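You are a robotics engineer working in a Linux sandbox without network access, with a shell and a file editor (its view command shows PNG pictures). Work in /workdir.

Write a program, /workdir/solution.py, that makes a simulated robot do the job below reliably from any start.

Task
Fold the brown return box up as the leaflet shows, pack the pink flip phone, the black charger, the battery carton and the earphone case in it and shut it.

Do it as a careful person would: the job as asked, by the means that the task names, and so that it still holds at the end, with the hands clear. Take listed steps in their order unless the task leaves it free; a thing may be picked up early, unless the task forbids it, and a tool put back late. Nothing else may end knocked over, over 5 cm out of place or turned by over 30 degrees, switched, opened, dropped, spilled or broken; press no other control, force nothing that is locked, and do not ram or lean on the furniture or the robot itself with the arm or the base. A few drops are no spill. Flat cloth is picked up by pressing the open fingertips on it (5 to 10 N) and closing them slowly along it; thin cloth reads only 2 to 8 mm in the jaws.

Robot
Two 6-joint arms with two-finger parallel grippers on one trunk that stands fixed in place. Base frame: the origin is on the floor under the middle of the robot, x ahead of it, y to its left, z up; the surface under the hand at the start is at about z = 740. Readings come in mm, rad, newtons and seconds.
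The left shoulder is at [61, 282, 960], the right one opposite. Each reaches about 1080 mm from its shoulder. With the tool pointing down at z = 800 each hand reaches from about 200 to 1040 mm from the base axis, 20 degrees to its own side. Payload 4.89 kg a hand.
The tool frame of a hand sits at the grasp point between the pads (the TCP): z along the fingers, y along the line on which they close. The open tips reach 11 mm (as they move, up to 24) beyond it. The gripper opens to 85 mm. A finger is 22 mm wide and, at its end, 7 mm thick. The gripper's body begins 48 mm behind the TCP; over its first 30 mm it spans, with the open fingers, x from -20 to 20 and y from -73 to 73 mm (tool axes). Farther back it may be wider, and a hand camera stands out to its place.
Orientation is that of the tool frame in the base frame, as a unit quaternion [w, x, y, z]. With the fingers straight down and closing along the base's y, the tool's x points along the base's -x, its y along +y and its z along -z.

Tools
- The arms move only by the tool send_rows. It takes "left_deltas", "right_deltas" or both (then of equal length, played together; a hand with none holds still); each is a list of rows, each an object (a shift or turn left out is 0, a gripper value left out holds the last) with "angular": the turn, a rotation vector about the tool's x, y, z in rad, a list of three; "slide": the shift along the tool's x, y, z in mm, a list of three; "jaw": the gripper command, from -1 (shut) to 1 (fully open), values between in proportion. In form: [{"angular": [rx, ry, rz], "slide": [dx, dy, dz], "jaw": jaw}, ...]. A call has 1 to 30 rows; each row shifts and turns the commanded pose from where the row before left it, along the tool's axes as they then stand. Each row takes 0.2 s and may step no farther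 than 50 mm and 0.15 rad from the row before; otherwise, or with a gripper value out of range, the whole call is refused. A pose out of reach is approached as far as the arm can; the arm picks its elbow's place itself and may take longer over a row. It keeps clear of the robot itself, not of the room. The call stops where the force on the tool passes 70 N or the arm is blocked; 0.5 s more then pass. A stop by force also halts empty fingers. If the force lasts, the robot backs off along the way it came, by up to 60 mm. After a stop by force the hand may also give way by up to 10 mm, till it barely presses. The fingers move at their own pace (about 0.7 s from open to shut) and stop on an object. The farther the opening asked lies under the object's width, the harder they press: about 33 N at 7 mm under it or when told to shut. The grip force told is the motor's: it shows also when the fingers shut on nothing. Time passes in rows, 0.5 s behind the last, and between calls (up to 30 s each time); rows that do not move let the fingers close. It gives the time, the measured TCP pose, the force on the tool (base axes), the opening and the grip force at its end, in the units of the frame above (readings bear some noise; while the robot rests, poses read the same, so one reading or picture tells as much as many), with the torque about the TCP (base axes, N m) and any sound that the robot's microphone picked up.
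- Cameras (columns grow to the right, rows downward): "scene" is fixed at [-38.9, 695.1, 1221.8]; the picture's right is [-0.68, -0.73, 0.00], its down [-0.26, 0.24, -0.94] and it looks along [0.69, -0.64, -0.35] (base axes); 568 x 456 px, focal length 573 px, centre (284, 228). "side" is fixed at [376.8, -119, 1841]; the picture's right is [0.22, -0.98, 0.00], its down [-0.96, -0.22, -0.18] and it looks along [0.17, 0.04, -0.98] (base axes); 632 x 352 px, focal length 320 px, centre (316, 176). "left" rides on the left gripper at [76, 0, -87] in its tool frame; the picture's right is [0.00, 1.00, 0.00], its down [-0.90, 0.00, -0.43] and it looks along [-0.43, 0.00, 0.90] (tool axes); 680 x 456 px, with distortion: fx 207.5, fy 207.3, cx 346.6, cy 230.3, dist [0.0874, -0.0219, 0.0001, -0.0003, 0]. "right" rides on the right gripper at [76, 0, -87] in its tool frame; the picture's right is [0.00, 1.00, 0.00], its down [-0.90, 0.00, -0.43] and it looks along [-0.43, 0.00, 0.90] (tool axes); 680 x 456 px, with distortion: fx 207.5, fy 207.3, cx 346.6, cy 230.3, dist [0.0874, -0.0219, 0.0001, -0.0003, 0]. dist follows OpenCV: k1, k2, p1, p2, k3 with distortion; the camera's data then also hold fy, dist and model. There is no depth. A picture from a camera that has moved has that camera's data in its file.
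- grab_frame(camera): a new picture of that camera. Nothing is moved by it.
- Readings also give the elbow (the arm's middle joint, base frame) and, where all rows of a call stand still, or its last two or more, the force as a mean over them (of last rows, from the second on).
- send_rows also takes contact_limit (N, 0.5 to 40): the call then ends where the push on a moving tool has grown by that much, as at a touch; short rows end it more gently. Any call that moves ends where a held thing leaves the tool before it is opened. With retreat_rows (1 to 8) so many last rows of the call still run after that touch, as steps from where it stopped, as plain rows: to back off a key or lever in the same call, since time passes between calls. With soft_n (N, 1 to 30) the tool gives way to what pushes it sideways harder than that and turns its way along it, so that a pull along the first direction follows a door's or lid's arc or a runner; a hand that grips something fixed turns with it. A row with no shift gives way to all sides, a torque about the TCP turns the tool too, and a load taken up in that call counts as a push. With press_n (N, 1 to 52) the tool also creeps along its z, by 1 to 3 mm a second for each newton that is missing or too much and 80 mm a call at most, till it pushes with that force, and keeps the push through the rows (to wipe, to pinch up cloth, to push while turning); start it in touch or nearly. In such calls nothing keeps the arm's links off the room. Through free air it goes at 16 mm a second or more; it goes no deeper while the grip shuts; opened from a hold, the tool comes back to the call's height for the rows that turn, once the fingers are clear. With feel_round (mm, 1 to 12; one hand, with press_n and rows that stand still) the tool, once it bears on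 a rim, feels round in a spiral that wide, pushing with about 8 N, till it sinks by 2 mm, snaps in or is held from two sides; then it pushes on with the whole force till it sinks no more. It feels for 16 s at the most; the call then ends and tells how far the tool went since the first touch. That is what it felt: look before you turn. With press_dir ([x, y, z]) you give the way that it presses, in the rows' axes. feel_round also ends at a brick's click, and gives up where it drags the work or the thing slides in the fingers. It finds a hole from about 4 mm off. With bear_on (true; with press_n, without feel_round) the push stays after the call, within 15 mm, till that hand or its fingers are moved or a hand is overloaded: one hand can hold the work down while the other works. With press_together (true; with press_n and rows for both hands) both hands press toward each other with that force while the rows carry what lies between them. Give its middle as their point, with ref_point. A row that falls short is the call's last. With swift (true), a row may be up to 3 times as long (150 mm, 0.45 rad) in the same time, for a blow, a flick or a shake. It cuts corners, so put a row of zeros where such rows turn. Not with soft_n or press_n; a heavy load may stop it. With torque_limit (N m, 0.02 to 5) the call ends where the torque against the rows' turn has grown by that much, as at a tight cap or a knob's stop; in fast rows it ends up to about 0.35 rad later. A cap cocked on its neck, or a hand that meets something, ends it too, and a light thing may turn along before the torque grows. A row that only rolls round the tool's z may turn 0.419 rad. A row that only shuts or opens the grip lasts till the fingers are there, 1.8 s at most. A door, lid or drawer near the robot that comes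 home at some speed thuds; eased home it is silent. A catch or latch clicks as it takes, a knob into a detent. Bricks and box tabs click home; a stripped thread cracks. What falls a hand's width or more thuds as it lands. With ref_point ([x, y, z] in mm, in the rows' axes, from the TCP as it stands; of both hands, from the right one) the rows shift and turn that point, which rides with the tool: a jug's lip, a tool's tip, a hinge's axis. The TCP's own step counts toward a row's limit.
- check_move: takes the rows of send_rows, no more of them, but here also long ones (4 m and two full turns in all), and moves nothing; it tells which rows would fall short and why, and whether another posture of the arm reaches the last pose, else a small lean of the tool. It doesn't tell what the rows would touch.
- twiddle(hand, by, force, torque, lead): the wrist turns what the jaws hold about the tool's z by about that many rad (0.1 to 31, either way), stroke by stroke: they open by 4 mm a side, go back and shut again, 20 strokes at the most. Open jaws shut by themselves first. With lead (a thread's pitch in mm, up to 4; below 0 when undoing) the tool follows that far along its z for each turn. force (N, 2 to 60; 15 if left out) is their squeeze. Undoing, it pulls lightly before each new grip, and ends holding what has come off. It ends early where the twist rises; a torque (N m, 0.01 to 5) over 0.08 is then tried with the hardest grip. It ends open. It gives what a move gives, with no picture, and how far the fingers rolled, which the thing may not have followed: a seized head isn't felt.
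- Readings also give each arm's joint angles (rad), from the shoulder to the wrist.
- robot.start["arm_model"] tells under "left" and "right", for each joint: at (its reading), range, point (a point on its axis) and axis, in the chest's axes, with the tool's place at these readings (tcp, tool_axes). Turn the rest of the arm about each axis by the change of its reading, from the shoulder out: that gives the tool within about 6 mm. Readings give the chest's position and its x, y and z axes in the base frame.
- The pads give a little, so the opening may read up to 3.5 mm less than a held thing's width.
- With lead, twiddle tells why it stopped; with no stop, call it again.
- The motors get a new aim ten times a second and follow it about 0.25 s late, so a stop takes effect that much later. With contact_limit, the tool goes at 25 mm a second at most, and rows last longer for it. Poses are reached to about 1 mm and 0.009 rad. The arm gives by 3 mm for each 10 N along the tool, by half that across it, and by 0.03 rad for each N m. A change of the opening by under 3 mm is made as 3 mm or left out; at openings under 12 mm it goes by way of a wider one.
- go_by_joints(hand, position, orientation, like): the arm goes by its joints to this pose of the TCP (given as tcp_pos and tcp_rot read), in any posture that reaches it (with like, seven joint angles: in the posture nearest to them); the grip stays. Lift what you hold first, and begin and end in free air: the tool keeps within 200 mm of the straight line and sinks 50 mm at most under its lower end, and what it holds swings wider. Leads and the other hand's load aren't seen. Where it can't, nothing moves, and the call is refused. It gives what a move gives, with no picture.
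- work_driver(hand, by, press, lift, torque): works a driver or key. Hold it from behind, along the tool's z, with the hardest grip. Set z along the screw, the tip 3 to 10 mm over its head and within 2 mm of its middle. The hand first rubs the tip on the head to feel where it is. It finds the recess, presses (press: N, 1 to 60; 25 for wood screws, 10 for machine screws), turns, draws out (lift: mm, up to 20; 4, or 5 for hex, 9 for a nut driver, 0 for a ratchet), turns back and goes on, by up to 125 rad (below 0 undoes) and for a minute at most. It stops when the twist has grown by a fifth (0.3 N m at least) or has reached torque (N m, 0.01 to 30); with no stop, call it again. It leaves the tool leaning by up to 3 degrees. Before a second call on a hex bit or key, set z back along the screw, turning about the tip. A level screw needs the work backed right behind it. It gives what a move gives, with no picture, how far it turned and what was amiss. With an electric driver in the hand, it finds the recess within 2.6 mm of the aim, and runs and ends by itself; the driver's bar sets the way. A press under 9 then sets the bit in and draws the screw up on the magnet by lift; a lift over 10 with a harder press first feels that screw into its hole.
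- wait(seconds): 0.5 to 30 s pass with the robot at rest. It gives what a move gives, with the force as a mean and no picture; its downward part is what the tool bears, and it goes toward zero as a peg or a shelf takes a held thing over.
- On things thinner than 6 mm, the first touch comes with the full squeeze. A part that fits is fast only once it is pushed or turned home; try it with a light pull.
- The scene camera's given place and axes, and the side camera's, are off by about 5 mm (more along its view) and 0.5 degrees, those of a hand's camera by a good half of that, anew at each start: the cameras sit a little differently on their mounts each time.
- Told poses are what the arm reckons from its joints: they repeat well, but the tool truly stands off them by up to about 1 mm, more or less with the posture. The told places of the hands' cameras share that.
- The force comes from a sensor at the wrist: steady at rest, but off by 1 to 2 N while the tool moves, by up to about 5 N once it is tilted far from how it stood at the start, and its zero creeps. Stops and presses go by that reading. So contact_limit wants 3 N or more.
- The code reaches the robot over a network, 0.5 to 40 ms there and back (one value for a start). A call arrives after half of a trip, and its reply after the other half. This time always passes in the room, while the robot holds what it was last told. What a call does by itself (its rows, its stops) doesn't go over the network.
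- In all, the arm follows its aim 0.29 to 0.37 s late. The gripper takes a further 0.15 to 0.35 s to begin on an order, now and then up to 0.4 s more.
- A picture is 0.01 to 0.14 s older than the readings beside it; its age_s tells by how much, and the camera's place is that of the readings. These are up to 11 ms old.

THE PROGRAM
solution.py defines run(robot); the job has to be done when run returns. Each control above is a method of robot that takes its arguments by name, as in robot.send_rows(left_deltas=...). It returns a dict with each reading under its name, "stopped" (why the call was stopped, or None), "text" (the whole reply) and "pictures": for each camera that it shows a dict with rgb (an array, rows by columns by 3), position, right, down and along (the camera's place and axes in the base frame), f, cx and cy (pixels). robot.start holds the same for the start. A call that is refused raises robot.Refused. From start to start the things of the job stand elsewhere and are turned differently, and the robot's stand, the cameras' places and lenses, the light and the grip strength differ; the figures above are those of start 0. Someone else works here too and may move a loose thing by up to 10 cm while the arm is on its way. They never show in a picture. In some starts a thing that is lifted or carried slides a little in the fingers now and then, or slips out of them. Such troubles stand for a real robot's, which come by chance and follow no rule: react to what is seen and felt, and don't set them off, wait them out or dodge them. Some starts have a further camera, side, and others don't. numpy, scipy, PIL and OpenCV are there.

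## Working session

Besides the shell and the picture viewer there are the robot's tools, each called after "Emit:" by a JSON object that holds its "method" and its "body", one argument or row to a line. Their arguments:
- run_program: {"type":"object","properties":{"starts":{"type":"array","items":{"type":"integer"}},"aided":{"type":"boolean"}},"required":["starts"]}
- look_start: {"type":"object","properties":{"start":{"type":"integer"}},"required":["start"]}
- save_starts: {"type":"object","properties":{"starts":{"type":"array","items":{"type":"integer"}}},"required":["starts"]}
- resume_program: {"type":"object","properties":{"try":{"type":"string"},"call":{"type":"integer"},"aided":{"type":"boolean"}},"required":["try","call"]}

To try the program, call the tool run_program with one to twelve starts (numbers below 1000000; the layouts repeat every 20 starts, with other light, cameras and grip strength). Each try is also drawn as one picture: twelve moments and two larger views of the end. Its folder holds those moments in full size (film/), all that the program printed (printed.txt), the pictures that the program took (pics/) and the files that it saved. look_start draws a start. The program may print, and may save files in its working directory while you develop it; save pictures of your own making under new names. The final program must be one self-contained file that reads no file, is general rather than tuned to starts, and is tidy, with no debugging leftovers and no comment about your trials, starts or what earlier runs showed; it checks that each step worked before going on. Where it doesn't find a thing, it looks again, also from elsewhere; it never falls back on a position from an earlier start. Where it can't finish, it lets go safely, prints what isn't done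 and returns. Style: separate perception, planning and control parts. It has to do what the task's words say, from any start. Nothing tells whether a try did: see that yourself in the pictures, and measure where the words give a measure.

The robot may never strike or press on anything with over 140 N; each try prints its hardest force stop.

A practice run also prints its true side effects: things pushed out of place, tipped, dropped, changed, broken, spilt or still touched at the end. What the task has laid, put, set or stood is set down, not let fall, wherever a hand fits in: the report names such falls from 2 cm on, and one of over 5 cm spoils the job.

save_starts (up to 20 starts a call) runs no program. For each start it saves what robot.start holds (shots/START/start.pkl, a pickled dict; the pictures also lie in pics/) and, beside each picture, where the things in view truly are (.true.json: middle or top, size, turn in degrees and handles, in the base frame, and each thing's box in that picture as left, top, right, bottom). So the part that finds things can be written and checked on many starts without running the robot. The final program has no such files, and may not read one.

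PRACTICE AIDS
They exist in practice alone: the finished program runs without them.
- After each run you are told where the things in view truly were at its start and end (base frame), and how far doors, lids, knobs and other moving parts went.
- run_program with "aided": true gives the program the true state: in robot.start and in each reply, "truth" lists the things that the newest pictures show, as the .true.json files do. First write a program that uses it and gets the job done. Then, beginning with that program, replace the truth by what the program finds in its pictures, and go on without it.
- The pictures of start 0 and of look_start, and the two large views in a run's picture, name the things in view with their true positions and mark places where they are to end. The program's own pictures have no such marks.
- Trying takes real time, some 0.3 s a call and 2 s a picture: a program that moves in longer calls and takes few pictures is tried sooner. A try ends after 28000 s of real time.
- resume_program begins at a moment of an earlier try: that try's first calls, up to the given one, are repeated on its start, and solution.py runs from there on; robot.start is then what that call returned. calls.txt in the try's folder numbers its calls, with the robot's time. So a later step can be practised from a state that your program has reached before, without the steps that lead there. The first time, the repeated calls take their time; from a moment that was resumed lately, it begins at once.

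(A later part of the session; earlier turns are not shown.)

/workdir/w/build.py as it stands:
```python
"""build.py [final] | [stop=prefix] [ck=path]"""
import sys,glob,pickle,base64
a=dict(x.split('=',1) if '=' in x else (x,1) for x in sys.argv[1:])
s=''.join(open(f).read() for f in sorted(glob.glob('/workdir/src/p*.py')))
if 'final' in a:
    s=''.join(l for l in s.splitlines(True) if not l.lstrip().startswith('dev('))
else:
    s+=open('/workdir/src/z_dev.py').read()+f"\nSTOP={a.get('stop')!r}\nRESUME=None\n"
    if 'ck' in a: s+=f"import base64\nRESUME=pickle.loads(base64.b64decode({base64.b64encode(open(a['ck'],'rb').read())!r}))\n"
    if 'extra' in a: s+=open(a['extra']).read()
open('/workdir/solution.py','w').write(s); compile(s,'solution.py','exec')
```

```bash
cd /workdir && cat src/p0_geometry.py src/p2_planning.py
```

```text
"""Fold the return box, pack the four things into it and shut it.

Parts: geometry (shapes of the box, the things and the hands), perception, planning, control
and the job itself. Lengths are in mm and angles in degrees.

The box frame has its origin on the table under the middle of the base panel, X along the long
side (to the right as seen from the front wall), Y toward the lid and Z up.
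"""
import re
from collections import namedtuple
from contextlib import suppress
from functools import partial

import cv2
import numpy as np
from scipy.spatial.transform import Rotation

# ======================================================================================
# Geometry
# ======================================================================================

TABLE_Z = 740.0
LEFT, RIGHT = -1, 1
HAND = {LEFT: 'left', RIGHT: 'right'}
EX, EY, EZ = np.eye(3)

HALF = 1.25        # half the card's thickness
SIDE_X = 91.5      # creases of the sides
WING_X = 87.5      # creases of the lid wings
END_Y = 66.5       # creases of the front and back walls
WALL = 43.0        # height of a wall from crease to crease
LID = 123.0        # depth of the lid
FLAP = 34.5        # width of the lid flap
WING = 35.0        # width of a lid wing
RIM = 46.0         # height of the folded tray


def vec(*values):
    return np.array(values, float)


def unit(v):
    return np.asarray(v, float) / np.linalg.norm(v)


def turn(axis, angle):
    return Rotation.from_rotvec(unit(axis) * np.radians(angle)).as_matrix()


def cos_sin(angle):
    return np.cos(np.radians(angle)), np.sin(np.radians(angle))


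def wrap(angle, period=360.0):
    return (angle + period / 2) % period - period / 2


def bearing(v):
    return np.degrees(np.arctan2(v[1], v[0]))


def rectangle(x0, x1, y0, y1):
    return [(x0, y0), (x1, y0), (x1, y1), (x0, y1)]


def flat_frame(x, y, yaw, z=0.0):
    """Origin and axes of a thing that lies level, z above the table."""
    c, s = cos_sin(yaw)
    return vec(x, y, TABLE_Z + z), np.array([[c, -s, 0], [s, c, 0], [0, 0, 1]])


def placed(points, state):
    """Points (x, y) of a thing's own frame in the base frame."""
    origin, axes = flat_frame(state['x'], state['y'], state['yaw'])
    return np.array(points, float) @ axes[:2, :2].T + origin[:2]


class Prism:
    """A convex polygon drawn out from z0 to z1, kept as points along the rims of its two faces.
    Unless it is closed, its last side has no rim points."""

    def __init__(self, polygon, z0, z1, spacing=6.0, closed=True):
        corners = np.array(polygon, float)
        points, tangents = [], []
        for a, b in zip(corners, np.roll(corners, -1, 0) if closed else corners[1:]):
            n = max(1, round(np.linalg.norm(b - a) / spacing))
            points += [a + (b - a) * (i + 0.5) / n for i in range(n)]
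            tangents += [unit(b - a)] * n

        def faces(xy):
            return np.vstack([np.column_stack([xy, np.full(len(xy), z)]) for z in (z0, z1)])

        self.rim = faces(np.array(points))
        self.tangents = np.tile(np.column_stack([tangents, np.zeros(len(points))]), (2, 1))
        self.hull = np.vstack([faces(corners), self.rim])


Panel = namedtuple('Panel', 'parent pivot axis shape')


def blank_panels():
    """The panels of the flat blank, each after its parent. A positive angle folds a panel up."""
    panels = {}

    def add(name, parent, pivot, outward, polygon):
        panels[name] = Panel(parent, vec(*pivot, HALF), np.cross(vec(*outward, 0), EZ),
                             Prism(polygon, 0, 2 * HALF))

    add('base', None, (0, 0), (1, 0), rectangle(-SIDE_X, SIDE_X, -END_Y, END_Y))
    add('front', 'base', (0, -END_Y), (0, -1), rectangle(-91.5, 91.5, -110, -END_Y))
    add('top', 'front', (0, -110), (0, -1), rectangle(-89, 89, -117, -110))
    add('inner', 'top', (0, -117), (0, -1), [(-88, -117), (-86, -157), (86, -157), (88, -117)])
    add('back', 'base', (0, END_Y), (0, 1), rectangle(-91.5, 91.5, END_Y, END_Y + WALL))
    add('lid', 'back', (0, END_Y + WALL), (0, 1), rectangle(-WING_X, WING_X, END_Y + WALL, 232.5))
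    add('flap', 'lid', (0, 232.5), (0, 1), [(-82, 232.5), (82, 232.5), (72, 267), (-72, 267)])
    for s, side in HAND.items():
        def mirrored(polygon):
            return [(s * x, y) for x, y in polygon]

        add(f'{side} side', 'base', (s * SIDE_X, 0), (s, 0),
            mirrored(rectangle(SIDE_X, SIDE_X + WALL, -63.5, 63.5)))
        add(f'{side} front ear', f'{side} side', (0, -63.5), (0, -1),
            mirrored([(93, -63.5), (132.7, -63.5), (132.7, -101), (120.5, -119), (93, -119)]))
        add(f'{side} back ear', f'{side} side', (0, 63.5), (0, 1),
            mirrored([(93, 63.5), (132.7, 63.5), (132.7, 97), (121.5, 113.7), (93, 113.7)]))
        add(f'{side} wing', 'lid', (s * WING_X, 0), (s, 0),
            mirrored([(WING_X, 112), (109, 132), (122.2, 154), (122.2, 213.5), (WING_X, 226.5)]))
        add(f'{side} tab', 'inner', (0, -157), (0, -1), mirrored(rectangle(35, 68, -160, -157)))
    return panels


PANELS = blank_panels()


def box_solids(state):
    """Each panel as (shape, origin, axes) for a state of x, y, yaw and crease angles."""
    frames = {None: flat_frame(state['x'], state['y'], state['yaw'])}
    for name, panel in PANELS.items():
        origin, axes = frames[panel.parent]
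        if state.get(name):
            folded = axes @ turn(panel.axis, state[name])
            origin, axes = origin + (axes - folded) @ panel.pivot, folded
        frames[name] = origin, axes
    return [(panel.shape, *frames[name]) for name, panel in PANELS.items()]


class Thing(namedtuple('Thing', 'name colour size patch marks')):
    """A thing to pack: its size, the patch of colour by which it is known, and dark marks
    (x, y, z, half width, half length) that tell its two ends apart."""

    def solids(self, state):
        return [(self.patch, *flat_frame(state['x'], state['y'], state['yaw'], state.get('z', 0)))]

    def spun(self, state, angle):
        """The state turned about the middle of the patch."""
        middle = (self.patch.hull.min(0) + self.patch.hull.max(0))[:2] / 2
        yaw = wrap(state['yaw'] + angle)
        x, y = placed(middle, state) - placed(middle, dict(x=0, y=0, yaw=yaw))
        return dict(state, x=x, y=y, yaw=yaw)

    def footprint(self, state):
        width, length, _ = self.size
        return placed(rectangle(-width / 2, width / 2, -length / 2, length / 2), state)


PHONE = Thing('pink flip phone', 'pink', (44, 93, 18),
              Prism([(-22, 43), (-22, -43.5), (-19, -46.5), (19, -46.5), (22, -43.5), (22, 43)], 1, 17.5, 3, False),
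              [(0, 17, 18, 9, 4)])
CHARGER = Thing('black charger', 'black', (36, 60, 22), Prism(rectangle(-18, 18, -14, 30), 1, 21.5, 2),
                [(-9.7, -24, 11, 2, 4), (9.7, -24, 11, 2, 4)])
BATTERY = Thing('battery carton', 'blue', (40, 58, 17), Prism(rectangle(-20, 20, 12, 29), 16.8, 17, 1.5),
                [(0, -18, 17, 11, 4)])
CASE = Thing('earphone case', 'teal', (46, 46, 20),
             Prism([22.7 * vec(*cos_sin(a)) for a in range(0, 360, 10)], 2, 18.5, 4), [])
THINGS = (PHONE, CHARGER, BATTERY, CASE)


def tip_reach(gap):
    """How far the fingertips stand beyond the TCP."""
    return float(np.interp(gap, [0, 20, 40, 50, 60, 85], [24.2, 24.3, 22.7, 21.2, 19.1, 11.2]))


def hand_blocks(gap):
    """Convex point clouds, in the tool frame, that cover a gripper and its camera."""
    tip, g = tip_reach(gap), gap / 2

    def block(*slices):
        rings = [[(x, y, z) for x in (-half, 0, half) for y in (y0, (y0 + y1) / 2, y1)]
                 for z, half, y0, y1 in slices]
        return np.linspace(*np.array(rings, float), 12).reshape(-1, 3)

    blocks = [block((-72, 40, -42, 42), (-260, 45, -45, 45)),
              block((-78, 28, -36, 36), (-132, 28, -36, 36)) + vec(84, 0, 0)]
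    for s in HAND:
        blocks += [block((tip + 2, 13, s * (g - 2), s * (g + 9)), (tip - 40, 13, s * (g - 2), s * (g + 16))),
                   block((tip - 36, 22, s * (g - 2), s * (g + 18)), (tip - 52, 22, s * (g - 8), s * (g + 35))),
                   block((tip - 52, 22, s * (g - 12), s * (g + 35)), (-90, 22, 0, s * (g / 2 + 50)))]
    return blocks


# ======================================================================================
# Planning
# ======================================================================================

Pose = namedtuple('Pose', 'tcp axes gap')     # a gap of None leaves the fingers as they are
FRONT, BACK = (0, -1), (0, 1)
BASE_FRAME = (np.zeros(3), np.eye(3))


def box_frame(state):
    return flat_frame(state['x'], state['y'], state['yaw'])


def in_base(pose, frame):
    origin, axes = frame
    return Pose(origin + axes @ pose.tcp, axes @ pose.axes, pose.gap)


def pointing(camera, lean=0.0, toward=None):
    """Tool axes with the fingers down, the camera on the given side and the wrist leaning."""
    x = unit(vec(*camera, 0))
    upright = np.column_stack([x, np.cross(-EZ, x), -EZ])
    return turn(np.cross(EZ, x if toward is None else vec(*toward, 0)), lean) @ upright


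def tip_at(point, axes, gap, across=0.0, along=0.0):
    """The pose that puts a point of the fingertips' plane (in the tool's x and y) at a place."""
    return Pose(vec(*point) - axes @ vec(across, along, tip_reach(gap)), axes, gap)


def raised(pose, height):
    return pose._replace(tcp=pose.tcp + height * EZ)


def wrist_spin(hand, pose):
    """The turn of the hand about the vertical, counted from the middle of the wrist's range."""
    return wrap(bearing(-pose.axes[:, 0]) - bearing(pose.tcp[:2] - (61, -282 * hand)))


def crossing(hand, start, goal, height):
    """A way in the base frame: up till the fingertips clear a height, round within the wrist's
    range, and on to the place above the goal."""
    def lifted(pose):
        return raised(pose, max(0.0, TABLE_Z + height + 24 - pose.tcp[2]))

    first, last = lifted(start)._replace(gap=None), lifted(goal)
    way = [first] if first.tcp[2] > start.tcp[2] + 1 else []
    swing = wrist_spin(hand, last) - wrist_spin(hand, first)
    if abs(swing) > 120:
        middle = first._replace(tcp=(first.tcp + last.tcp) / 2)
        half = wrist_spin(hand, first) + swing / 2 - wrist_spin(hand, middle)
        way.append(Pose(middle.tcp, turn(EZ, half) @ pointing(first.axes[:2, 0]), goal.gap))
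    return way + [last]


def standing_panels(box):
    """Ground plan and height of each panel that stands off the table."""
    for shape, origin, axes in box_solids(box):
        points = shape.hull @ axes.T + origin
        top = points[:, 2].max() - TABLE_Z
        if top > 5:
            yield cv2.convexHull(np.float32(points[:, :2]))[:, 0], top


def box_height(box):
    return max((top for _, top in standing_panels(box)), default=2 * HALF)


def viewpoint(hand, box, focus, height):
    """A hand's pose with its camera over a Y of the box; from beyond the lid it looks back."""
    x, y = placed((0, focus), box)
    camera = unit((1, -hand) if focus > END_Y + WALL + LID else (-1, 0))
    return tip_at((x - 76 * camera[0], y - 90 * hand, TABLE_Z + height), pointing(camera), 0)


# ---- Folding strokes, in the box frame ----

class Crease:
    """Poses of the closed fingers that raise a panel which lies flat beyond a crease."""

    def __init__(self, place, outward, width):
        self.place, self.outward, self.width = vec(*place, 0), vec(*outward, 0), width
        self.axes = pointing(outward, -4)

    def at(self, out, z):
        return tip_at(self.place + out * self.outward + z * EZ, self.axes, 0, across=-11)

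    def measure(self, tcp, axes):
        """Distance beyond the crease and height of the fingers' leading edge."""
        edge = tcp + axes @ vec(-11, 0, tip_reach(0)) - self.place
        return edge @ self.outward, edge[2]

    def on_edge(self, angle, preload, drop):
        c, s = cos_sin(angle)
        return self.at(self.width * c + HALF * s - preload, HALF + self.width * s - HALF * c - drop)

    def on_face(self, angle, radius):
        c, s = cos_sin(angle)
        return self.at(radius * c + HALF * s, HALF + radius * s - HALF * c)

    def to_edge(self, preload):
        """Along the table to the panel's edge, and preload past it."""
        return [self.at(self.width + 4, -1)] * 2 + [self.at(self.width - preload, -1)]

    def lift(self, preload, loosened):
        """Lifts the edge by friction; a loosened panel stands off the table and goes higher."""
        heights, drop = ((1.5, 3, 5, 7, 9, 11.5, 14, 16), 3) if loosened else ((1, 2, 3, 4.3, 5.7, 7), 0.5)
        way = [self.on_edge(np.degrees(np.arcsin((z + drop) / self.width)), preload, drop) for z in heights]
        return [self.at(self.width - preload, -1)] * 2 + way

    def back_off(self, height):
        return [self.at(self.width + 4, height)] * 3

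    def stand_up(self, preload):
        """From the end of the second lift till the panel is nearly upright."""
        first = np.degrees(np.arcsin(19 / self.width))
        angles = np.linspace(first + 4, 70, 7)
        shares = np.minimum((angles - first) / 22, 1)
        return [self.on_edge(angle, preload + share * (3 - preload), 3 + 4 * share)
                for angle, share in zip(angles, shares)]

    def bend(self, fold):
        return [self.on_face(angle, self.width - 9) for angle in np.linspace(85, fold, (fold - 85) // 12 + 2)]

    def leave(self, fold):
        way = [self.on_face(angle, self.width - 9) for angle in ((fold + 95) / 2, 95)]
        return way + [self.at(0.6 * self.width, 70)]


def holding(place, toward, lean):
    """Parted fingertips resting on a flat panel."""
    return tip_at((*place, 2 * HALF + 11 * cos_sin(lean)[1]), pointing(toward, lean), 40)


def holding_rim(x):
    """Parted fingertips resting on the top of the front wall, leaning clear of the lid."""
    return tip_at((x, -62, RIM + 2.5), pointing(FRONT, 25), 40, across=-11)


def ear_strokes(side, end):
    """Start, stroke and exit of the hand that turns an ear in and bends it back against its side."""
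    def outside(x, y, z=10):
        axes = pointing(FRONT, 18, (side, 0))
        return Pose(vec(side * x, end * y, z) - 22 * axes[:, 2], axes, 0)

    def inside(x, y, gap, z=14):
        return Pose(vec(side * (x + gap / 2), end * y, z + 22), pointing(FRONT), gap)

    def round_corner(angle):
        c, s = cos_sin(angle)
        return inside(95 - 38 * s, 63.5 + 38 * c, 50 if angle <= 90 else 7 + 38 * s)

    push = [outside(115, 99), outside(100, 100), outside(85, 99), outside(72, 95)]
    bend = [inside(66, 92, 25)] + [round_corner(angle) for angle in (55, 70, 85, 100, 115, 130)]
    bend += [inside(71, 30, 32), inside(72, 23, 28)] + [inside(80.5, 23, 13)] * 4
    leave = [inside(74, y, 21) for y in (23, 23, 8, -8, -8)] + [inside(74, -8, 21, 74)]
    return outside(140, 97), push, bend, leave


def front_wall_strokes(crease):
    """Pushes the front wall upright and creases its top; and the exit."""
    def over_top(angle):
        (c, s), (c_half, s_half) = cos_sin(angle), cos_sin(angle / 2)
        return crease.at(HALF * c - 7 * s_half - 33 * s, 44.75 + 7 * c_half + 33 * c + HALF * s)

    way = [crease.on_face(80, 83), crease.on_face(90, 83)] + [over_top(angle) for angle in (20, 45, 65, 85)]
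    return way, [over_top(60), over_top(30), crease.at(10, 100), crease.at(40, 110)]


def roll_strokes(bent):
    """One finger rolls the inner wall over and down while the other backs the front wall; an
    inner wall that is bent already is met lower down.
    Returns the start, the strokes with their step lengths, and the exit."""
    def astride(inner, outer, gap=None):
        span, middle = vec(*inner) - outer, (vec(*inner) + outer) / 2
        pose = tip_at((-10, *middle), pointing((-1, 0), bearing(span), FRONT), np.linalg.norm(span))
        return pose if gap is None else pose._replace(gap=gap)

    strokes = [([astride((-115, 70), (-165, 52))], 20)]
    if bent:
        strokes += [([astride((-76, 62), (-120, 45))], 12), ([astride((-52, 52), (-88, 37))], 8),
                    ([astride((-33, 40), (-69, 27))], 6)]
    else:
        strokes += [([astride((-75, 77), (-125, 59)), astride((-52, 73), (-102, 55))], 14),
                    ([astride((-38, 62), (-88, 44)), astride((-32, 52), (-82, 34))], 12),
                    ([astride((-32, 49), (-69, 35)), astride((-33, 40), (-69, 27))], 6)]
    strokes += [([astride((-33, 30), (-68.5, 20)), astride((-35, 20), (-68.5, 14))], 6),
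                ([astride((-38, 12), (-68.5, 9)), astride((-41, 6), (-68.5, 6))], 4)]
    strokes += [([astride((y, 5.5), (-68, 5.5))] * 2, 6) for y in (-45, -49, -53, -57)]
    strokes += [([astride((-58, 5.5), (-68, 5.5), 6)] * 5, 6)]
    return astride((-115, 110), (-165, 92)), strokes, astride((-53, 70), (-73, 70))


def lid_point(back, lid, along=LID, outward=HALF):
    """Y and Z of a point on the lid's outer face, for the angles of the back wall and the lid."""
    (c, s), (c_lid, s_lid) = cos_sin(back), cos_sin(back + lid)
    return END_Y + WALL * c + along * c_lid + outward * s_lid, HALF + WALL * s + along * s_lid - outward * c_lid


def wing_grip(angle, height, gap):
    """The right hand astride the standing right wing, with lid and back wall raised by an angle."""
    pivot, swing = vec(0, END_Y, HALF), turn(EX, angle)
    return tip_at(pivot + swing @ (vec(WING_X, 190, HALF + height) - pivot), swing @ pointing(FRONT), gap)


def back_wall_strokes():
    """The right hand reaches in from the side, under the sprung lid, and stands the back wall up.
    Returns the start, the way under the lid, the lift and the exit."""
    axes = pointing(FRONT, 50, (1, 0))

    def rod(x, y, z):
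        return tip_at((x, y, z), axes, 0, across=11, along=7 * np.sign(axes[2, 1]))

    def behind(back, lid, along):
        y, z = lid_point(back, lid, along)
        return rod(76.5, y, z - 14.6 * max(cos_sin(back + lid)[0], 0))

    lift = [behind(*stage) for stage in ((20, 0, 80), (30, 1, 78), (40, 3, 75), (50, 5, 70),
                                         (60, 7, 65), (70, 9, 60), (80, 11, 55), (90, 13, 50))]
    y, z = lid_point(90, 13, 50)
    return rod(125, 178, 14), [rod(76.5, 178, 14)], lift, [rod(125, y + 20, z), rod(150, y + 20, z + 30)]


def behind_lid(y, z, lean, gap):
    """The right hand behind the lid, with the outer edge of its front finger at y and z."""
    return tip_at((10, y, z), pointing((1, 0), lean, BACK), gap, along=gap / 2 + 7)


def lid_strokes():
    """Start and strokes, with their step lengths, that bring the lid well over the tray."""
    def on_lid(lid, along, lean, gap):
        return behind_lid(*lid_point(91, lid, along), lean, gap)

    strokes = [([behind_lid(184, 92, 12, 0), behind_lid(150, 115, 14, 0), behind_lid(110, 131, 14, 0)], 12),
               ([on_lid(5, 95, 14, 0), on_lid(20, 92, 15, 20), on_lid(35, 88, 18, 45)], 12),
               ([on_lid(46, 82, 23, 66)], 8), ([on_lid(52, 78, 25, 66), on_lid(56, 75, 26, 66)], 6)]
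    return behind_lid(220, 92, 10, 0), strokes


def lid_ajar(opening):
    """One finger on the lid, which stands open by an angle, the other behind the back wall."""
    y, z = lid_point(90, 90 - opening, 70)
    return behind_lid(y, z, bearing((68.2 - y, z - 38)), 66)


def tucking(y, z):
    return tip_at((-15, y, z), pointing(FRONT, 10), 0, across=-11)


def on_flap(flap, opening):
    """The left fingers behind the flap's edge, kept above the front wall."""
    y, z = lid_point(90, 90 - opening, LID, 0)
    c, s = cos_sin(180 - opening + flap)
    y, z = y + FLAP * c + HALF * s, z + FLAP * s - HALF * c
    height = max(z - 12, RIM + 3)
    return tucking(y + (z - height) * 0.176, height)


# ---- Where the box is worked on, and where the things wait ----

WORK_ZONES = (rectangle(-168, 168, -192, 300), rectangle(0, 190, 135, 220))
BLANK_HULL = cv2.convexHull(np.vstack([p.shape.hull[:, :2] for p in PANELS.values()]).astype(np.float32))[:, 0]
BLANK_MIDDLE = (0, 53)


def overlap(a, b):
    return cv2.intersectConvexConvex(np.float32(a), np.float32(b))[0] > 0


def inflated(polygon, margin):
    ring = [margin * vec(*cos_sin(angle)) for angle in range(0, 360, 45)]
    return cv2.convexHull(np.float32([point + shift for point in polygon for shift in ring]))[:, 0]


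def work_place(table, state):
    """Square to the robot, with the lid within reach and short of the leaflet."""
    return dict(x=min(table.front + 130, 565), y=float(np.clip(state['y'], -70, 90)), yaw=-90.0)


def well_placed(table, state):
    goal = work_place(table, state)
    return (abs(state['x'] - goal['x']) < 18 and abs(state['y'] - goal['y']) < 15
            and abs(wrap(state['yaw'] - goal['yaw'])) < 5)


def slide_path(state, goal):
    """Poses of the box on its way to the goal: first toward the robot, then round and across."""
    start, end = placed(BLANK_MIDDLE, state), placed(BLANK_MIDDLE, goal)
    drawn = vec(min(start[0], end[0]), start[1])
    swing = wrap(goal['yaw'] - state['yaw'])
    stages = [(start + (drawn - start) * t, state['yaw']) for t in (0, 0.5)]
    stages += [(drawn + (end - drawn) * t, state['yaw'] + swing * t)
               for t in np.linspace(0, 1, 2 + int(abs(swing) / 8))]
    path = []
    for middle, yaw in stages:
        x, y = middle - placed(BLANK_MIDDLE, dict(x=0, y=0, yaw=yaw))
        path.append(dict(x=x, y=y, yaw=yaw))
    return path


def leftward_side(state):
    """The side of the box that faces the left arm."""
    return RIGHT if cos_sin(state['yaw'])[1] > 0 else LEFT


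def needed_room(table, state):
    """Convex areas of the table that the box and the fingers will pass over."""
    if well_placed(table, state):
        return [placed(zone, state) for zone in WORK_ZONES]
    goal, side = work_place(table, state), leftward_side(state)
    areas = [placed(zone, goal) for zone in WORK_ZONES] + [placed(rectangle(0, side * 175, -25, 25), state)]
    return areas + [inflated(placed(BLANK_HULL, pose), 10) for pose in slide_path(state, goal)]


def parking_place(thing, state, room, others, table):
    """The nearest pose that is clear of the needed room and leaves space for the fingers."""
    xs = np.arange(table.front + 70, min(table.front + 380, 800), 15)
    ys = np.arange(table.right + 70, table.left - 70, 15)
    places = sorted(((x, y) for x in xs for y in ys), key=lambda p: np.hypot(p[0] - state['x'], p[1] - state['y']))
    for x, y in places:
        pose = dict(state, x=x, y=y)
        outline = thing.footprint(pose)
        if not (any(overlap(inflated(outline, 20), area) for area in room)
                or any(overlap(inflated(outline, 32), other) for other in others)):
            return pose
    return None


# ---- Gripping and packing ----

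# Direction of the line on which the fingers close and the grip point, both in the thing's frame;
# the width there, and how far under that width the fingers are sent. A thing is packed by the
# first of its grips; the others serve to get it out of a tight spot.
Grip = namedtuple('Grip', 'direction point width squeeze')
GRIPS = {PHONE.name: [Grip(0, (0, y), 44, 8) for y in (0, 22, -22)],
         CHARGER.name: [Grip(0, (0, y), 36, 8) for y in (8, 22, -6)],
         BATTERY.name: [Grip(90, (0, 0), 58, 4)] + [Grip(0, (0, y), 40, 4) for y in (0, 15, -15)],
         CASE.name: [Grip(None, (0, 0), 46, 8)]}
TIP_CLEARANCE = 5.0
OVER_RIM = RIM + 9

# Middle of each thing in the box, and whether the fingers close along Y there.
Slot = namedtuple('Slot', 'x y along_y')
SLOTS = {PHONE.name: Slot(-32, -17, True), CHARGER.name: Slot(49.5, -21, True),
         BATTERY.name: Slot(-38, 30.5, False), CASE.name: Slot(42, 26, False)}


def choose_grip(hand, thing, state, obstacles, box):
    """The best grip and its pose in the base frame: fingers clear of the obstacles, the camera
    clear of a raised lid and the wrist near the middle of its range."""
    obstacles = obstacles + [plan for plan, _ in standing_panels(box)]
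    lid = placed(rectangle(-100, 100, 60, 230), box) if box.get('back') else None
    choices = []
    for rank, grip in enumerate(GRIPS[thing.name]):
        x, y = placed(grip.point, state)
        lines = np.arange(0, 180, 15.0) if grip.direction is None else [state['yaw'] + grip.direction]
        for camera in (line + quarter for line in lines for quarter in (90, -90)):
            pose = tip_at((x, y, TABLE_Z + state['z'] + TIP_CLEARANCE), pointing(cos_sin(camera)), grip.width)
            frame = dict(x=x, y=y, yaw=camera)
            cost = 500 * (rank > 0) + 20 * rank + abs(wrist_spin(hand, pose) - 20 * hand)
            cost += 80 * (lid is not None and overlap(placed(rectangle(0, 115, -38, 38), frame), lid))
            for margin, penalty in ((1, 3000), (6, 600), (12, 200)):
                reach = grip.width / 2 + 10 + margin
                fingers = placed(rectangle(-11 - margin / 2, 11 + margin / 2, -reach, reach), frame)
                cost += penalty * any(overlap(fingers, obstacle) for obstacle in obstacles)
            choices.append((cost, grip, pose))
    return min(choices, key=lambda choice: choice[0])[1:]


def carried(held, gripped, state):
    """The hand's pose that brings a thing, gripped in the state held, into another state."""
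    (origin, axes), (new_origin, new_axes) = (flat_frame(s['x'], s['y'], s['yaw'], s['z']) for s in (held, state))
    swing = new_axes @ axes.T
    return Pose(new_origin + swing @ (gripped.tcp - origin), swing @ gripped.axes, None)


def packed_state(hand, thing, held, gripped, box):
    """The thing's state in its slot, turned so that the camera faces away from the lid."""
    slot = SLOTS[thing.name]
    camera = box['yaw'] + bearing((hand, 0) if slot.along_y else FRONT)
    yaw = held['yaw'] + camera - bearing(gripped.axes[:, 0])
    if thing.marks:
        yaw -= wrap(yaw - box['yaw'], 90)
    x, y = placed((slot.x, slot.y), box)
    return dict(x=x, y=y, yaw=yaw, z=2 * HALF)


def in_box_frame(points, box):
    origin, axes = box_frame(box)
    return (np.asarray(points) - origin[:2]) @ axes[:2, :2]


def floor_height(state, box):
    x, y = in_box_frame((state['x'], state['y']), box)
    return 2 * HALF if abs(x) < SIDE_X and abs(y) < END_Y else 0.0


def lies_inside(thing, state, box):
    """Whether a thing lies on the base, clear of where the wings and the flap come down."""
    x, y = in_box_frame(thing.footprint(state) if thing.marks else placed(thing.patch.hull[:, :2], state), box).T
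    return abs(x).max() < 84 and y.min() > -51 and y.max() < 58
```

```bash
cd /workdir && cat src/p1_perception.py; cat w/sum.sh; ls runs | tail -20
```

```text
# ======================================================================================
# Perception
# ======================================================================================

def colour_field(rgb, colour):
    """About 1 where a picture (scaled so that the table is white) shows the colour, else 0."""
    r, g, b = np.moveaxis(rgb, -1, 0)
    total = np.minimum(r + g + b + 0.3, 2.8)
    if colour == 'brown':
        field = (r - b - np.maximum(abs(r + b - 2 * g) - 0.1, 0)) / total / 0.12
    elif colour == 'pink':
        field = np.minimum(r - g, 2 * (b - g)) / total / 0.12
    elif colour == 'teal':
        field = (g - r - 1.5 * np.maximum(abs(b - g) - 0.08, 0)) / total / 0.18
    elif colour == 'blue':
        field = np.minimum(b - g, 2 * (g - r)) / total / 0.1
    else:
        most, least = rgb.max(-1), rgb.min(-1)
        field = np.minimum((0.72 - most) / 0.42, (0.2 - (most - least) / (most + least + 0.05)) / 0.13)
    return np.clip(field, 0, 1.1).astype(np.float32)


def sample(image, uv, outside=0):
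    uv = np.asarray(uv, np.float32)
    grid = uv.reshape(-1, 1, 2) if uv.ndim == 2 else uv
    values = cv2.remap(image, grid, None, cv2.INTER_LINEAR, borderValue=outside)
    return values.reshape(uv.shape[:-1] + image.shape[2:])


def fill_hulls(size, point_sets):
    mask = np.zeros(size, np.uint8)
    for uv in point_sets:
        uv = uv[np.isfinite(uv[:, 0])]
        if len(uv) > 2:
            cv2.fillConvexPoly(mask, cv2.convexHull((np.clip(uv, -4e3, 4e3) * 8).astype(np.int32)), 1, shift=3)
    return mask


class Camera:
    """What is learnt about a hand camera: the error of its mount and the colour of the table."""

    def __init__(self):
        self.mount = np.zeros(6)
        self.white = None
        self.maps = None

    def rectify(self, picture):
        """The picture without distortion, and the mask of its usable pixels."""
        rgb = picture['rgb']
        if self.maps is None:
            rows, columns = rgb.shape[:2]
            f, cx, cy = picture['f'], picture['cx'], picture['cy']
            lens = np.array([[f, 0, cx], [0, picture.get('fy', f), cy], [0, 0, 1.0]])
            ideal = np.array([[f, 0, cx], [0, f, cy], [0, 0, 1.0]])
            dist = np.array(picture.get('dist', np.zeros(5)), float)
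            u, v = cv2.initUndistortRectifyMap(lens, dist, None, ideal, (columns, rows), cv2.CV_32FC1)
            radius = np.hypot(*np.meshgrid(np.arange(columns) - cx, np.arange(rows) - cy)) / f
            self.maps = u, v, (u > 2) & (u < columns - 3) & (v > 2) & (v < rows - 3) & (radius < 1.65)
        u, v, usable = self.maps
        return cv2.remap(rgb, u, v, cv2.INTER_LINEAR).astype(np.float32), usable


class View:
    """One picture of a hand camera, as a pinhole picture with the hands masked out."""

    def __init__(self, picture, camera, hands):
        self.camera = camera
        self.position = np.array(picture['position'], float)
        self.axes = np.array([picture['right'], picture['down'], picture['along']], float)
        self.f, self.centre = picture['f'], vec(picture['cx'], picture['cy']) - 0.5
        rgb, usable = camera.rectify(picture)
        self.size = usable.shape
        blocks = [block @ axes.T + tcp for tcp, axes, gap in hands for block in hand_blocks(gap)]
        covered = fill_hulls(self.size, [self.project(b) for b in blocks
                                         if np.linalg.norm(b.mean(0) - self.position) > 35])
        self.clear = (usable & (covered == 0)).astype(np.float32)
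        if camera.white is None:
            camera.white = self.table_colour(rgb)
        self.rgb = cv2.GaussianBlur(rgb / camera.white, (0, 0), 0.7)
        self.fields = {}

    def table_colour(self, rgb):
        """The commonest bright colour of the surface under the camera."""
        offsets = np.stack(np.meshgrid(np.arange(-150, 220, 4), np.arange(-280, 280, 4), [0]), -1)
        uv = self.project(offsets.reshape(-1, 3) + vec(*self.position[:2], TABLE_Z))
        colours = sample(rgb, uv)[sample(self.clear, uv) > 0.99]
        blue = colours[:, 2]
        return np.median(colours[blue > 0.8 * np.percentile(blue, 90)], 0).astype(np.float32)

    def project(self, points):
        mount = self.camera.mount
        local = (points - self.position) @ self.axes.T - mount[:3]
        local = local + np.cross(np.radians(mount[3:]), local)
        depth = np.where(local[..., 2:] > 8, local[..., 2:], np.nan)
        return self.centre + self.f * local[..., :2] / depth

    def keep_to(self, table):
        """Masks out all that is not seen against the table's top."""
        outline = np.array(rectangle(table.front + 3, table.front + 600, table.right + 8, table.left - 8))
        grid = np.linspace(np.linspace(outline[0], outline[1], 40), np.linspace(outline[3], outline[2], 40), 40)
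        points = np.column_stack([grid.reshape(-1, 2), np.full(1600, TABLE_Z)])
        self.clear *= fill_hulls(self.size, [self.project(points)])

    def field(self, colour):
        if colour not in self.fields:
            self.fields[colour] = colour_field(self.rgb, colour)
        return self.fields[colour]


class Map:
    """Views laid onto a level plane, each cell taken from the camera that sees it most steeply.
    Models are cast onto it from the cameras or, if plumb, straight down."""

    def __init__(self, views, centre, half_size, cell, height=0.0, plumb=False):
        self.cell, self.z = cell, TABLE_Z + height
        self.corner = np.array(centre[:2], float) - half_size
        self.position = np.mean([view.position for view in views], 0) + plumb * 1e6 * EZ
        xs, ys = (np.arange(0, 2 * half, cell) for half in np.broadcast_to(half_size, 2))
        self.xy = np.stack(np.meshgrid(xs, ys), -1) + self.corner
        points = np.dstack([self.xy, np.full(self.xy.shape[:2], self.z)])
        self.size = points.shape[:2]
        self.rgb = np.zeros(points.shape, np.float32)
        nearest = np.full(self.size, np.inf)
        for view in views:
            uv = np.nan_to_num(view.project(points), nan=-9)
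            distance = np.linalg.norm(points - view.position, axis=-1)
            better = (sample(view.clear, uv) > 0.99) & (distance < nearest)
            self.rgb[better], nearest[better] = sample(view.rgb, uv)[better], distance[better]
        self.clear = np.isfinite(nearest).astype(np.float32)

    def project(self, points):
        rays = points - self.position
        scale = (self.z - self.position[2]) / np.minimum(rays[..., 2:], -20)
        return (self.position[:2] + scale * rays[..., :2] - self.corner) / self.cell

    def field(self, colour):
        return colour_field(self.rgb, colour) * self.clear


def silhouette(view, solids):
    return fill_hulls(view.size, [view.project(shape.hull @ axes.T + origin) for shape, origin, axes in solids])


def rim_points(solids):
    return np.vstack([shape.rim @ axes.T + origin for shape, origin, axes in solids])


def find_edges(view, solids, colour, span):
    """Where the outline of a model truly runs, searched within span pixels along its normals.

    Returns the indices of the rim points that were found, their places and normals in the
    picture, and the number of rim points that should have been seen.
    """
    points = rim_points(solids)
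    tangents = np.vstack([shape.tangents @ axes.T for shape, _, axes in solids])
    uv = np.nan_to_num(view.project(points), nan=-99)
    along = np.nan_to_num(view.project(points + tangents), nan=-98) - uv
    length = np.linalg.norm(along, axis=1, keepdims=True) + 1e-9
    normals = along[:, ::-1] * (1, -1) / length
    mask = silhouette(view, solids).astype(np.float32)
    normals *= np.sign(sample(mask, uv - 3 * normals) - sample(mask, uv + 3 * normals))[:, None]
    keep = (length[:, 0] > 0.15) & normals.any(1)
    for offset, inside in ((-4, True), (1.6, False), (5, False)):
        keep &= (sample(mask, uv + offset * normals) > 0.5) == inside
        keep &= sample(view.clear, uv + offset * normals) > 0.99
    index = np.flatnonzero(keep)
    if not len(index):
        return index, uv[index], normals[index], 0
    uv, normals = uv[index], normals[index]

    offsets = np.arange(-span - 3, span + 3.1, 0.5)
    lines = uv[:, None] + offsets[:, None] * normals[:, None]
    profile = sample(view.field(colour), lines)
    box = np.ones((1, 6), np.float32) / 6
    inner = cv2.filter2D(profile, -1, box, anchor=(5, 0))
    outer = cv2.filter2D(profile, -1, box, anchor=(0, 0))
    seen = cv2.erode(sample(view.clear, lines), np.ones((1, 13))) > 0.99
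    step = np.where(seen & (abs(offsets) <= span), inner - outer, 0)
    best = np.argmax(step * (1 - 0.3 * abs(offsets) / span), 1)
    rows = np.arange(len(index))
    near = np.clip(best[:, None] + np.arange(-5, 6), 1, len(offsets) - 2)
    slope = np.maximum(profile[rows[:, None], near - 1] - profile[rows[:, None], near + 1], 0) ** 2 + 1e-9
    place = (slope * offsets[near]).sum(1) / slope.sum(1)
    good = (step[rows, best] > 0.28) & (outer[rows, best] < 0.5)
    return index[good], (uv + place[:, None] * normals)[good], normals[good], len(index)


Fit = namedtuple('Fit', 'support count error')


def fit_outline(views, model, colour, state, spread, spans=(12, 8, 5, 4, 3), cameras=()):
    """Adjusts the entries of state named in spread, and the mounts of the given cameras, till the
    outline of model(state) lies on the edges of the colour in the views."""
    bias = [0.0]
    free = [(state, key, sigma) for key, sigma in spread.items()] + [(bias, 0, 0.3)]
    free += [(camera.mount, k, sigma) for camera in cameras
             for k, sigma in enumerate((3, 3, 5, 0.3, 0.3, 0.3))]
    prior = np.array([store[key] for store, key, _ in free], float)
    sigmas = np.array([sigma for _, _, sigma in free])
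    for span in spans:
        edges = [find_edges(view, model(state), colour, span) for view in views]
        expected = sum(edge[3] for edge in edges)
        if sum(len(edge[0]) for edge in edges) < 8:
            return Fit(0.0, 0, np.full(len(spread), np.inf))

        def misses():
            points = rim_points(model(state))
            return np.nan_to_num(np.concatenate([
                ((view.project(points[index]) - found) * normals).sum(1)
                for view, (index, found, normals, _) in zip(views, edges)])) + bias[0]

        miss = misses()
        slopes = np.zeros((len(miss), len(free)))
        for k, (store, key, _) in enumerate(free):
            store[key] += 0.02
            slopes[:, k] = (misses() - miss) / 0.02
            store[key] -= 0.02
        now = np.array([store[key] for store, key, _ in free], float)
        change = np.zeros(len(free))
        for tolerance in (span / 2, span / 3, span / 4, span / 4):
            weights = 0.3 / (1 + ((miss + slopes @ change) / tolerance) ** 2) ** 2
            normal = slopes.T @ (weights[:, None] * slopes) + np.diag(sigmas ** -2)
            change = np.linalg.solve(normal, (prior - now) / sigmas ** 2 - slopes.T @ (weights * miss))
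        for (store, key, _), delta in zip(free, change):
            store[key] += delta
    count = int((abs(miss + slopes @ change) < 0.6 * spans[-1]).sum())
    return Fit(count / expected, count, np.sqrt(np.diag(np.linalg.inv(normal)))[:len(spread)])


def search_pose(chart, model, colour, state, yaws, radius):
    """Moves state to the best match of the model's shadow with the colour on a Map."""
    evidence = (np.minimum(chart.field(colour), 1) - 0.5) * chart.clear
    cells = int(radius / chart.cell)
    evidence = cv2.copyMakeBorder(evidence, *[cells] * 4, cv2.BORDER_CONSTANT, value=0)
    best = (-np.inf,)
    for yaw in yaws:
        shadow = silhouette(chart, model({**state, 'yaw': yaw})).astype(np.float32)
        _, score, _, place = cv2.minMaxLoc(cv2.matchTemplate(evidence, shadow, cv2.TM_CCORR))
        best = max(best, (score, yaw, place, shadow.sum()))
    score, state['yaw'], place, area = best
    state['x'] += (place[0] - cells) * chart.cell
    state['y'] += (place[1] - cells) * chart.cell
    return 2 * score / max(area, 1)


Table = namedtuple('Table', 'front right left')


def find_table(views):
    """The front and side edges of the table under the survey views."""
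    chart = Map(views, (620, 0), vec(400, 720), 3.0)
    xs, ys = chart.xy[0, :, 0], chart.xy[:, 0, 1]
    red, green, blue = np.moveaxis(chart.rgb, -1, 0)
    value = np.where(chart.clear > 0, chart.rgb.max(-1), np.nan)
    middle = np.nan_to_num(value[abs(ys) < 280], nan=0.3)
    step = np.convolve(np.median(middle, 0), np.repeat([1.0, -1.0], 5), 'same')
    front = xs[10:130][np.argmax(step[10:130])] - 1.5
    band = (xs > front + 10) & (xs < front + 400)
    foreign = ((value < 0.5) | (green - np.maximum(red, blue) > 0.08) | np.isnan(value))[:, band].mean(1) > 0.3
    return Table(front, ys[foreign & (ys < 0)].max(initial=ys[0]), ys[foreign & (ys > 0)].min(initial=ys[-1]))


def find_blank(views, table):
    """The pose of the flat blank, or None."""
    state = dict(x=table.front + 200, y=(table.left + table.right) / 2, yaw=0.0)
    chart = Map(views, (state['x'], state['y']), 400, 4.0)
    search_pose(chart, box_solids, 'brown', state, np.arange(-180, 180, 4.0), 300)
    fit = fit_outline(views, box_solids, 'brown', state, dict(x=20, y=20, yaw=10))
    return state if fit.support > 0.45 and fit.count > 100 else None


def calibrate_cameras(views, state, cameras):
    """Fits the camera mounts and the blank's pose to pairs of views. Tells whether all the pairs
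    then show the blank in that pose."""
    fit_outline(views, box_solids, 'brown', state, dict(x=20, y=20, yaw=10), (16, 12, 8, 5, 4, 3), cameras)
    for pair in zip(views[::2], views[1::2]):
        seen = dict(state)
        fit = refine_box(pair, seen)
        dev('   pair', round(displacement(state, seen), 1))
        if fit.support < 0.5 or displacement(state, seen) > 5:
            return False
    return True


def mark_contrast(view, thing, state):
    """How much the faintest of the thing's marks stands out, if it lies in this pose.
    Marks that are out of sight count as barely seen."""
    origin, axes = flat_frame(state['x'], state['y'], state['yaw'], state['z'])
    contrasts = []
    for x, y, z, half_width, half_length in thing.marks:
        across = np.linspace(-half_width - 4, half_width + 4, 25)
        grid = np.stack(np.meshgrid(x + across, y + np.linspace(-half_length, half_length, 9), [z]), -1)
        uv = np.nan_to_num(view.project(grid[:, :, 0] @ axes.T + origin), nan=-9)
        if sample(view.clear, uv).min() < 0.99:
            return 0.015
        shade = sample(view.rgb, uv).mean((0, 2))
        contrasts.append((shade - np.polyval(np.polyfit(across, shade, 1), across)).std())
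    return min(contrasts)


def find_thing(views, thing, centre, half_size, z=0.0):
    """The pose of a thing that lies z above the table within half_size of centre, or None.
    Glare may hide it in one view, so the views are also tried singly."""
    groups = [views] + ([[view] for view in views] if len(views) > 1 else [])
    return next(filter(None, (match_thing(group, thing, centre, half_size, z) for group in groups)), None)


def match_thing(views, thing, centre, half_size, z):
    state = dict(x=centre[0], y=centre[1], yaw=0.0, z=z)
    chart = Map(views, centre, half_size, 2.0, z + thing.size[2], plumb=True)
    yaws = np.arange(0, 180, 10.0) if thing.marks else [0.0]
    if search_pose(chart, thing.solids, thing.colour, state, yaws, np.max(half_size)) < 0.05:
        return None
    if thing.marks:
        fits = [refine_thing(views, thing, thing.spun(state, angle)) for angle in (0, 90)]
        state = max(filter(None, fits), key=lambda pose: agreement(views, thing.solids(pose), thing.colour),
                    default=None)
        if not state:
            return None
        state = max(state, thing.spun(state, 180),
                    key=lambda pose: sum(mark_contrast(view, thing, pose) for view in views))
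    return refine_thing(views, thing, state)


def refine_thing(views, thing, state):
    """The pose of a thing that lies within a few mm of state, or None."""
    state = dict(state)
    spread = dict(x=5, y=5, yaw=10) if thing.marks else dict(x=5, y=5)
    fit = fit_outline(views, thing.solids, thing.colour, state, spread, spans=(8, 6, 5, 4))
    return state if fit.support > 0.45 else None


def refine_box(views, state):
    """Fits the box's pose, allowing for folded creases that stand a little off their angles."""
    trial = dict(state)
    spread = dict(x=8, y=8, yaw=4, **{name: 4 for name in PANELS if state.get(name) and name not in ('top', 'inner')})
    fit = fit_outline(views, box_solids, 'brown', trial, spread)
    state.update(x=trial['x'], y=trial['y'], yaw=trial['yaw'])
    dev('   fit', round(fit.support, 2), fit.count, fit.error[:3], *[f'{short(n)}={trial[n]:.0f}' for n in list(spread)[3:]])
    return fit


def agreement(views, solids, colour):
    """How well a model's silhouette covers the colour in the views and nothing else."""
    return sum((silhouette(view, solids) * view.clear * (np.minimum(view.field(colour), 1) - 0.5)).sum()
               for view in views)


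def track_box(views, state, alternatives=({},)):
    """The state of the box, last seen in state, with the likeliest of several sets of crease
    angles; the first of them wins a tie. None if it is not to be seen."""
    def best_near(pose):
        trials = [{**state, **angles, **{key: pose[key] for key in ('x', 'y', 'yaw')}} for angles in alternatives]
        fits = [refine_box(views, trial) for trial in trials]
        scores = [agreement(views, box_solids(trial), 'brown') - 100 * (i > 0) for i, trial in enumerate(trials)]
        dev('   scores', np.round(scores - max(scores)))
        index = int(np.argmax(scores))
        return scores[index], trials[index], fits[index]

    score, found, fit = best_near(state)
    if fit.support < 0.75:
        far = {**state, **alternatives[0]}
        chart = Map(views, placed((0, 50), state), 360, 4.0)
        for swing in (45, 12, 6):
            search_pose(chart, box_solids, 'brown', far, far['yaw'] + np.arange(-swing, swing + 1, 3.0), 140)
        far_score, far_found, far_fit = best_near(far)
        if far_score > score and far_fit.support > fit.support + 0.1:
            found, fit = far_found, far_fit
    return found if fit.support > 0.5 and fit.count > 30 else None


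def distance(before, after):
    return np.hypot(after['x'] - before['x'], after['y'] - before['y'])


def displacement(before, after):
    """How far the corners of the tray have moved."""
    corners = rectangle(-SIDE_X, SIDE_X, -END_Y, END_Y)
    return np.linalg.norm(placed(corners, after) - placed(corners, before), axis=1).max()
# sum.sh RUNPREFIX
for d in /workdir/runs/$1_start*; do s=${d##*start}; echo "-- $s: $(grep -c ' lift ' $d/log.txt) lifts, lost: $(awk '/ == /{st=$NF} / lift /{ if ($NF<=3) printf "%s(%s) ", st, $(NF-1)}' $d/log.txt) roll $(grep 'roll gap' $d/log.txt | awk '{printf "%s ",$NF}') $(grep 'scores' $d/log.txt | tail -1 | sed -E 's/.*scores//; s/ +/ /g')"
grep -E '!!|resync|locate|not confirmed|UNSEEN' $d/log.txt | sed -E 's/ +/ /g; s/np.float(64|32)//g' | cut -c1-140 | grep -v 'The box is folded'
grep ' things .*case:' $d/log.txt | tail -1 | sed -E 's/est\[[^]]*\]//g; s/ +/ /g; s/\[ /[/g; s/.*things//; s/slot//g'
grep ' inspect ' $d/log.txt | tail -1 | grep -oE '(ba|li|fl|lw|rw|in)=[-0-9/]+' | tr '\n' ' '; echo
done
030_start8
031_start0
031_start14
032_start0
033_start1
033_start10
033_start14
033_start16
033_start18
033_start3
033_start6
033_start7
034_start56
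034_start62
034_start63
034_start64
034_start65
034_start68
034_start70
034_start78
```

```bash
cd /workdir && python3 w/build.py && python3 w/mock.py 0 | tail -5
```

```text
The box is folded, packed and shut.
437 calls 607 s
cpu 11.104411602020264
```

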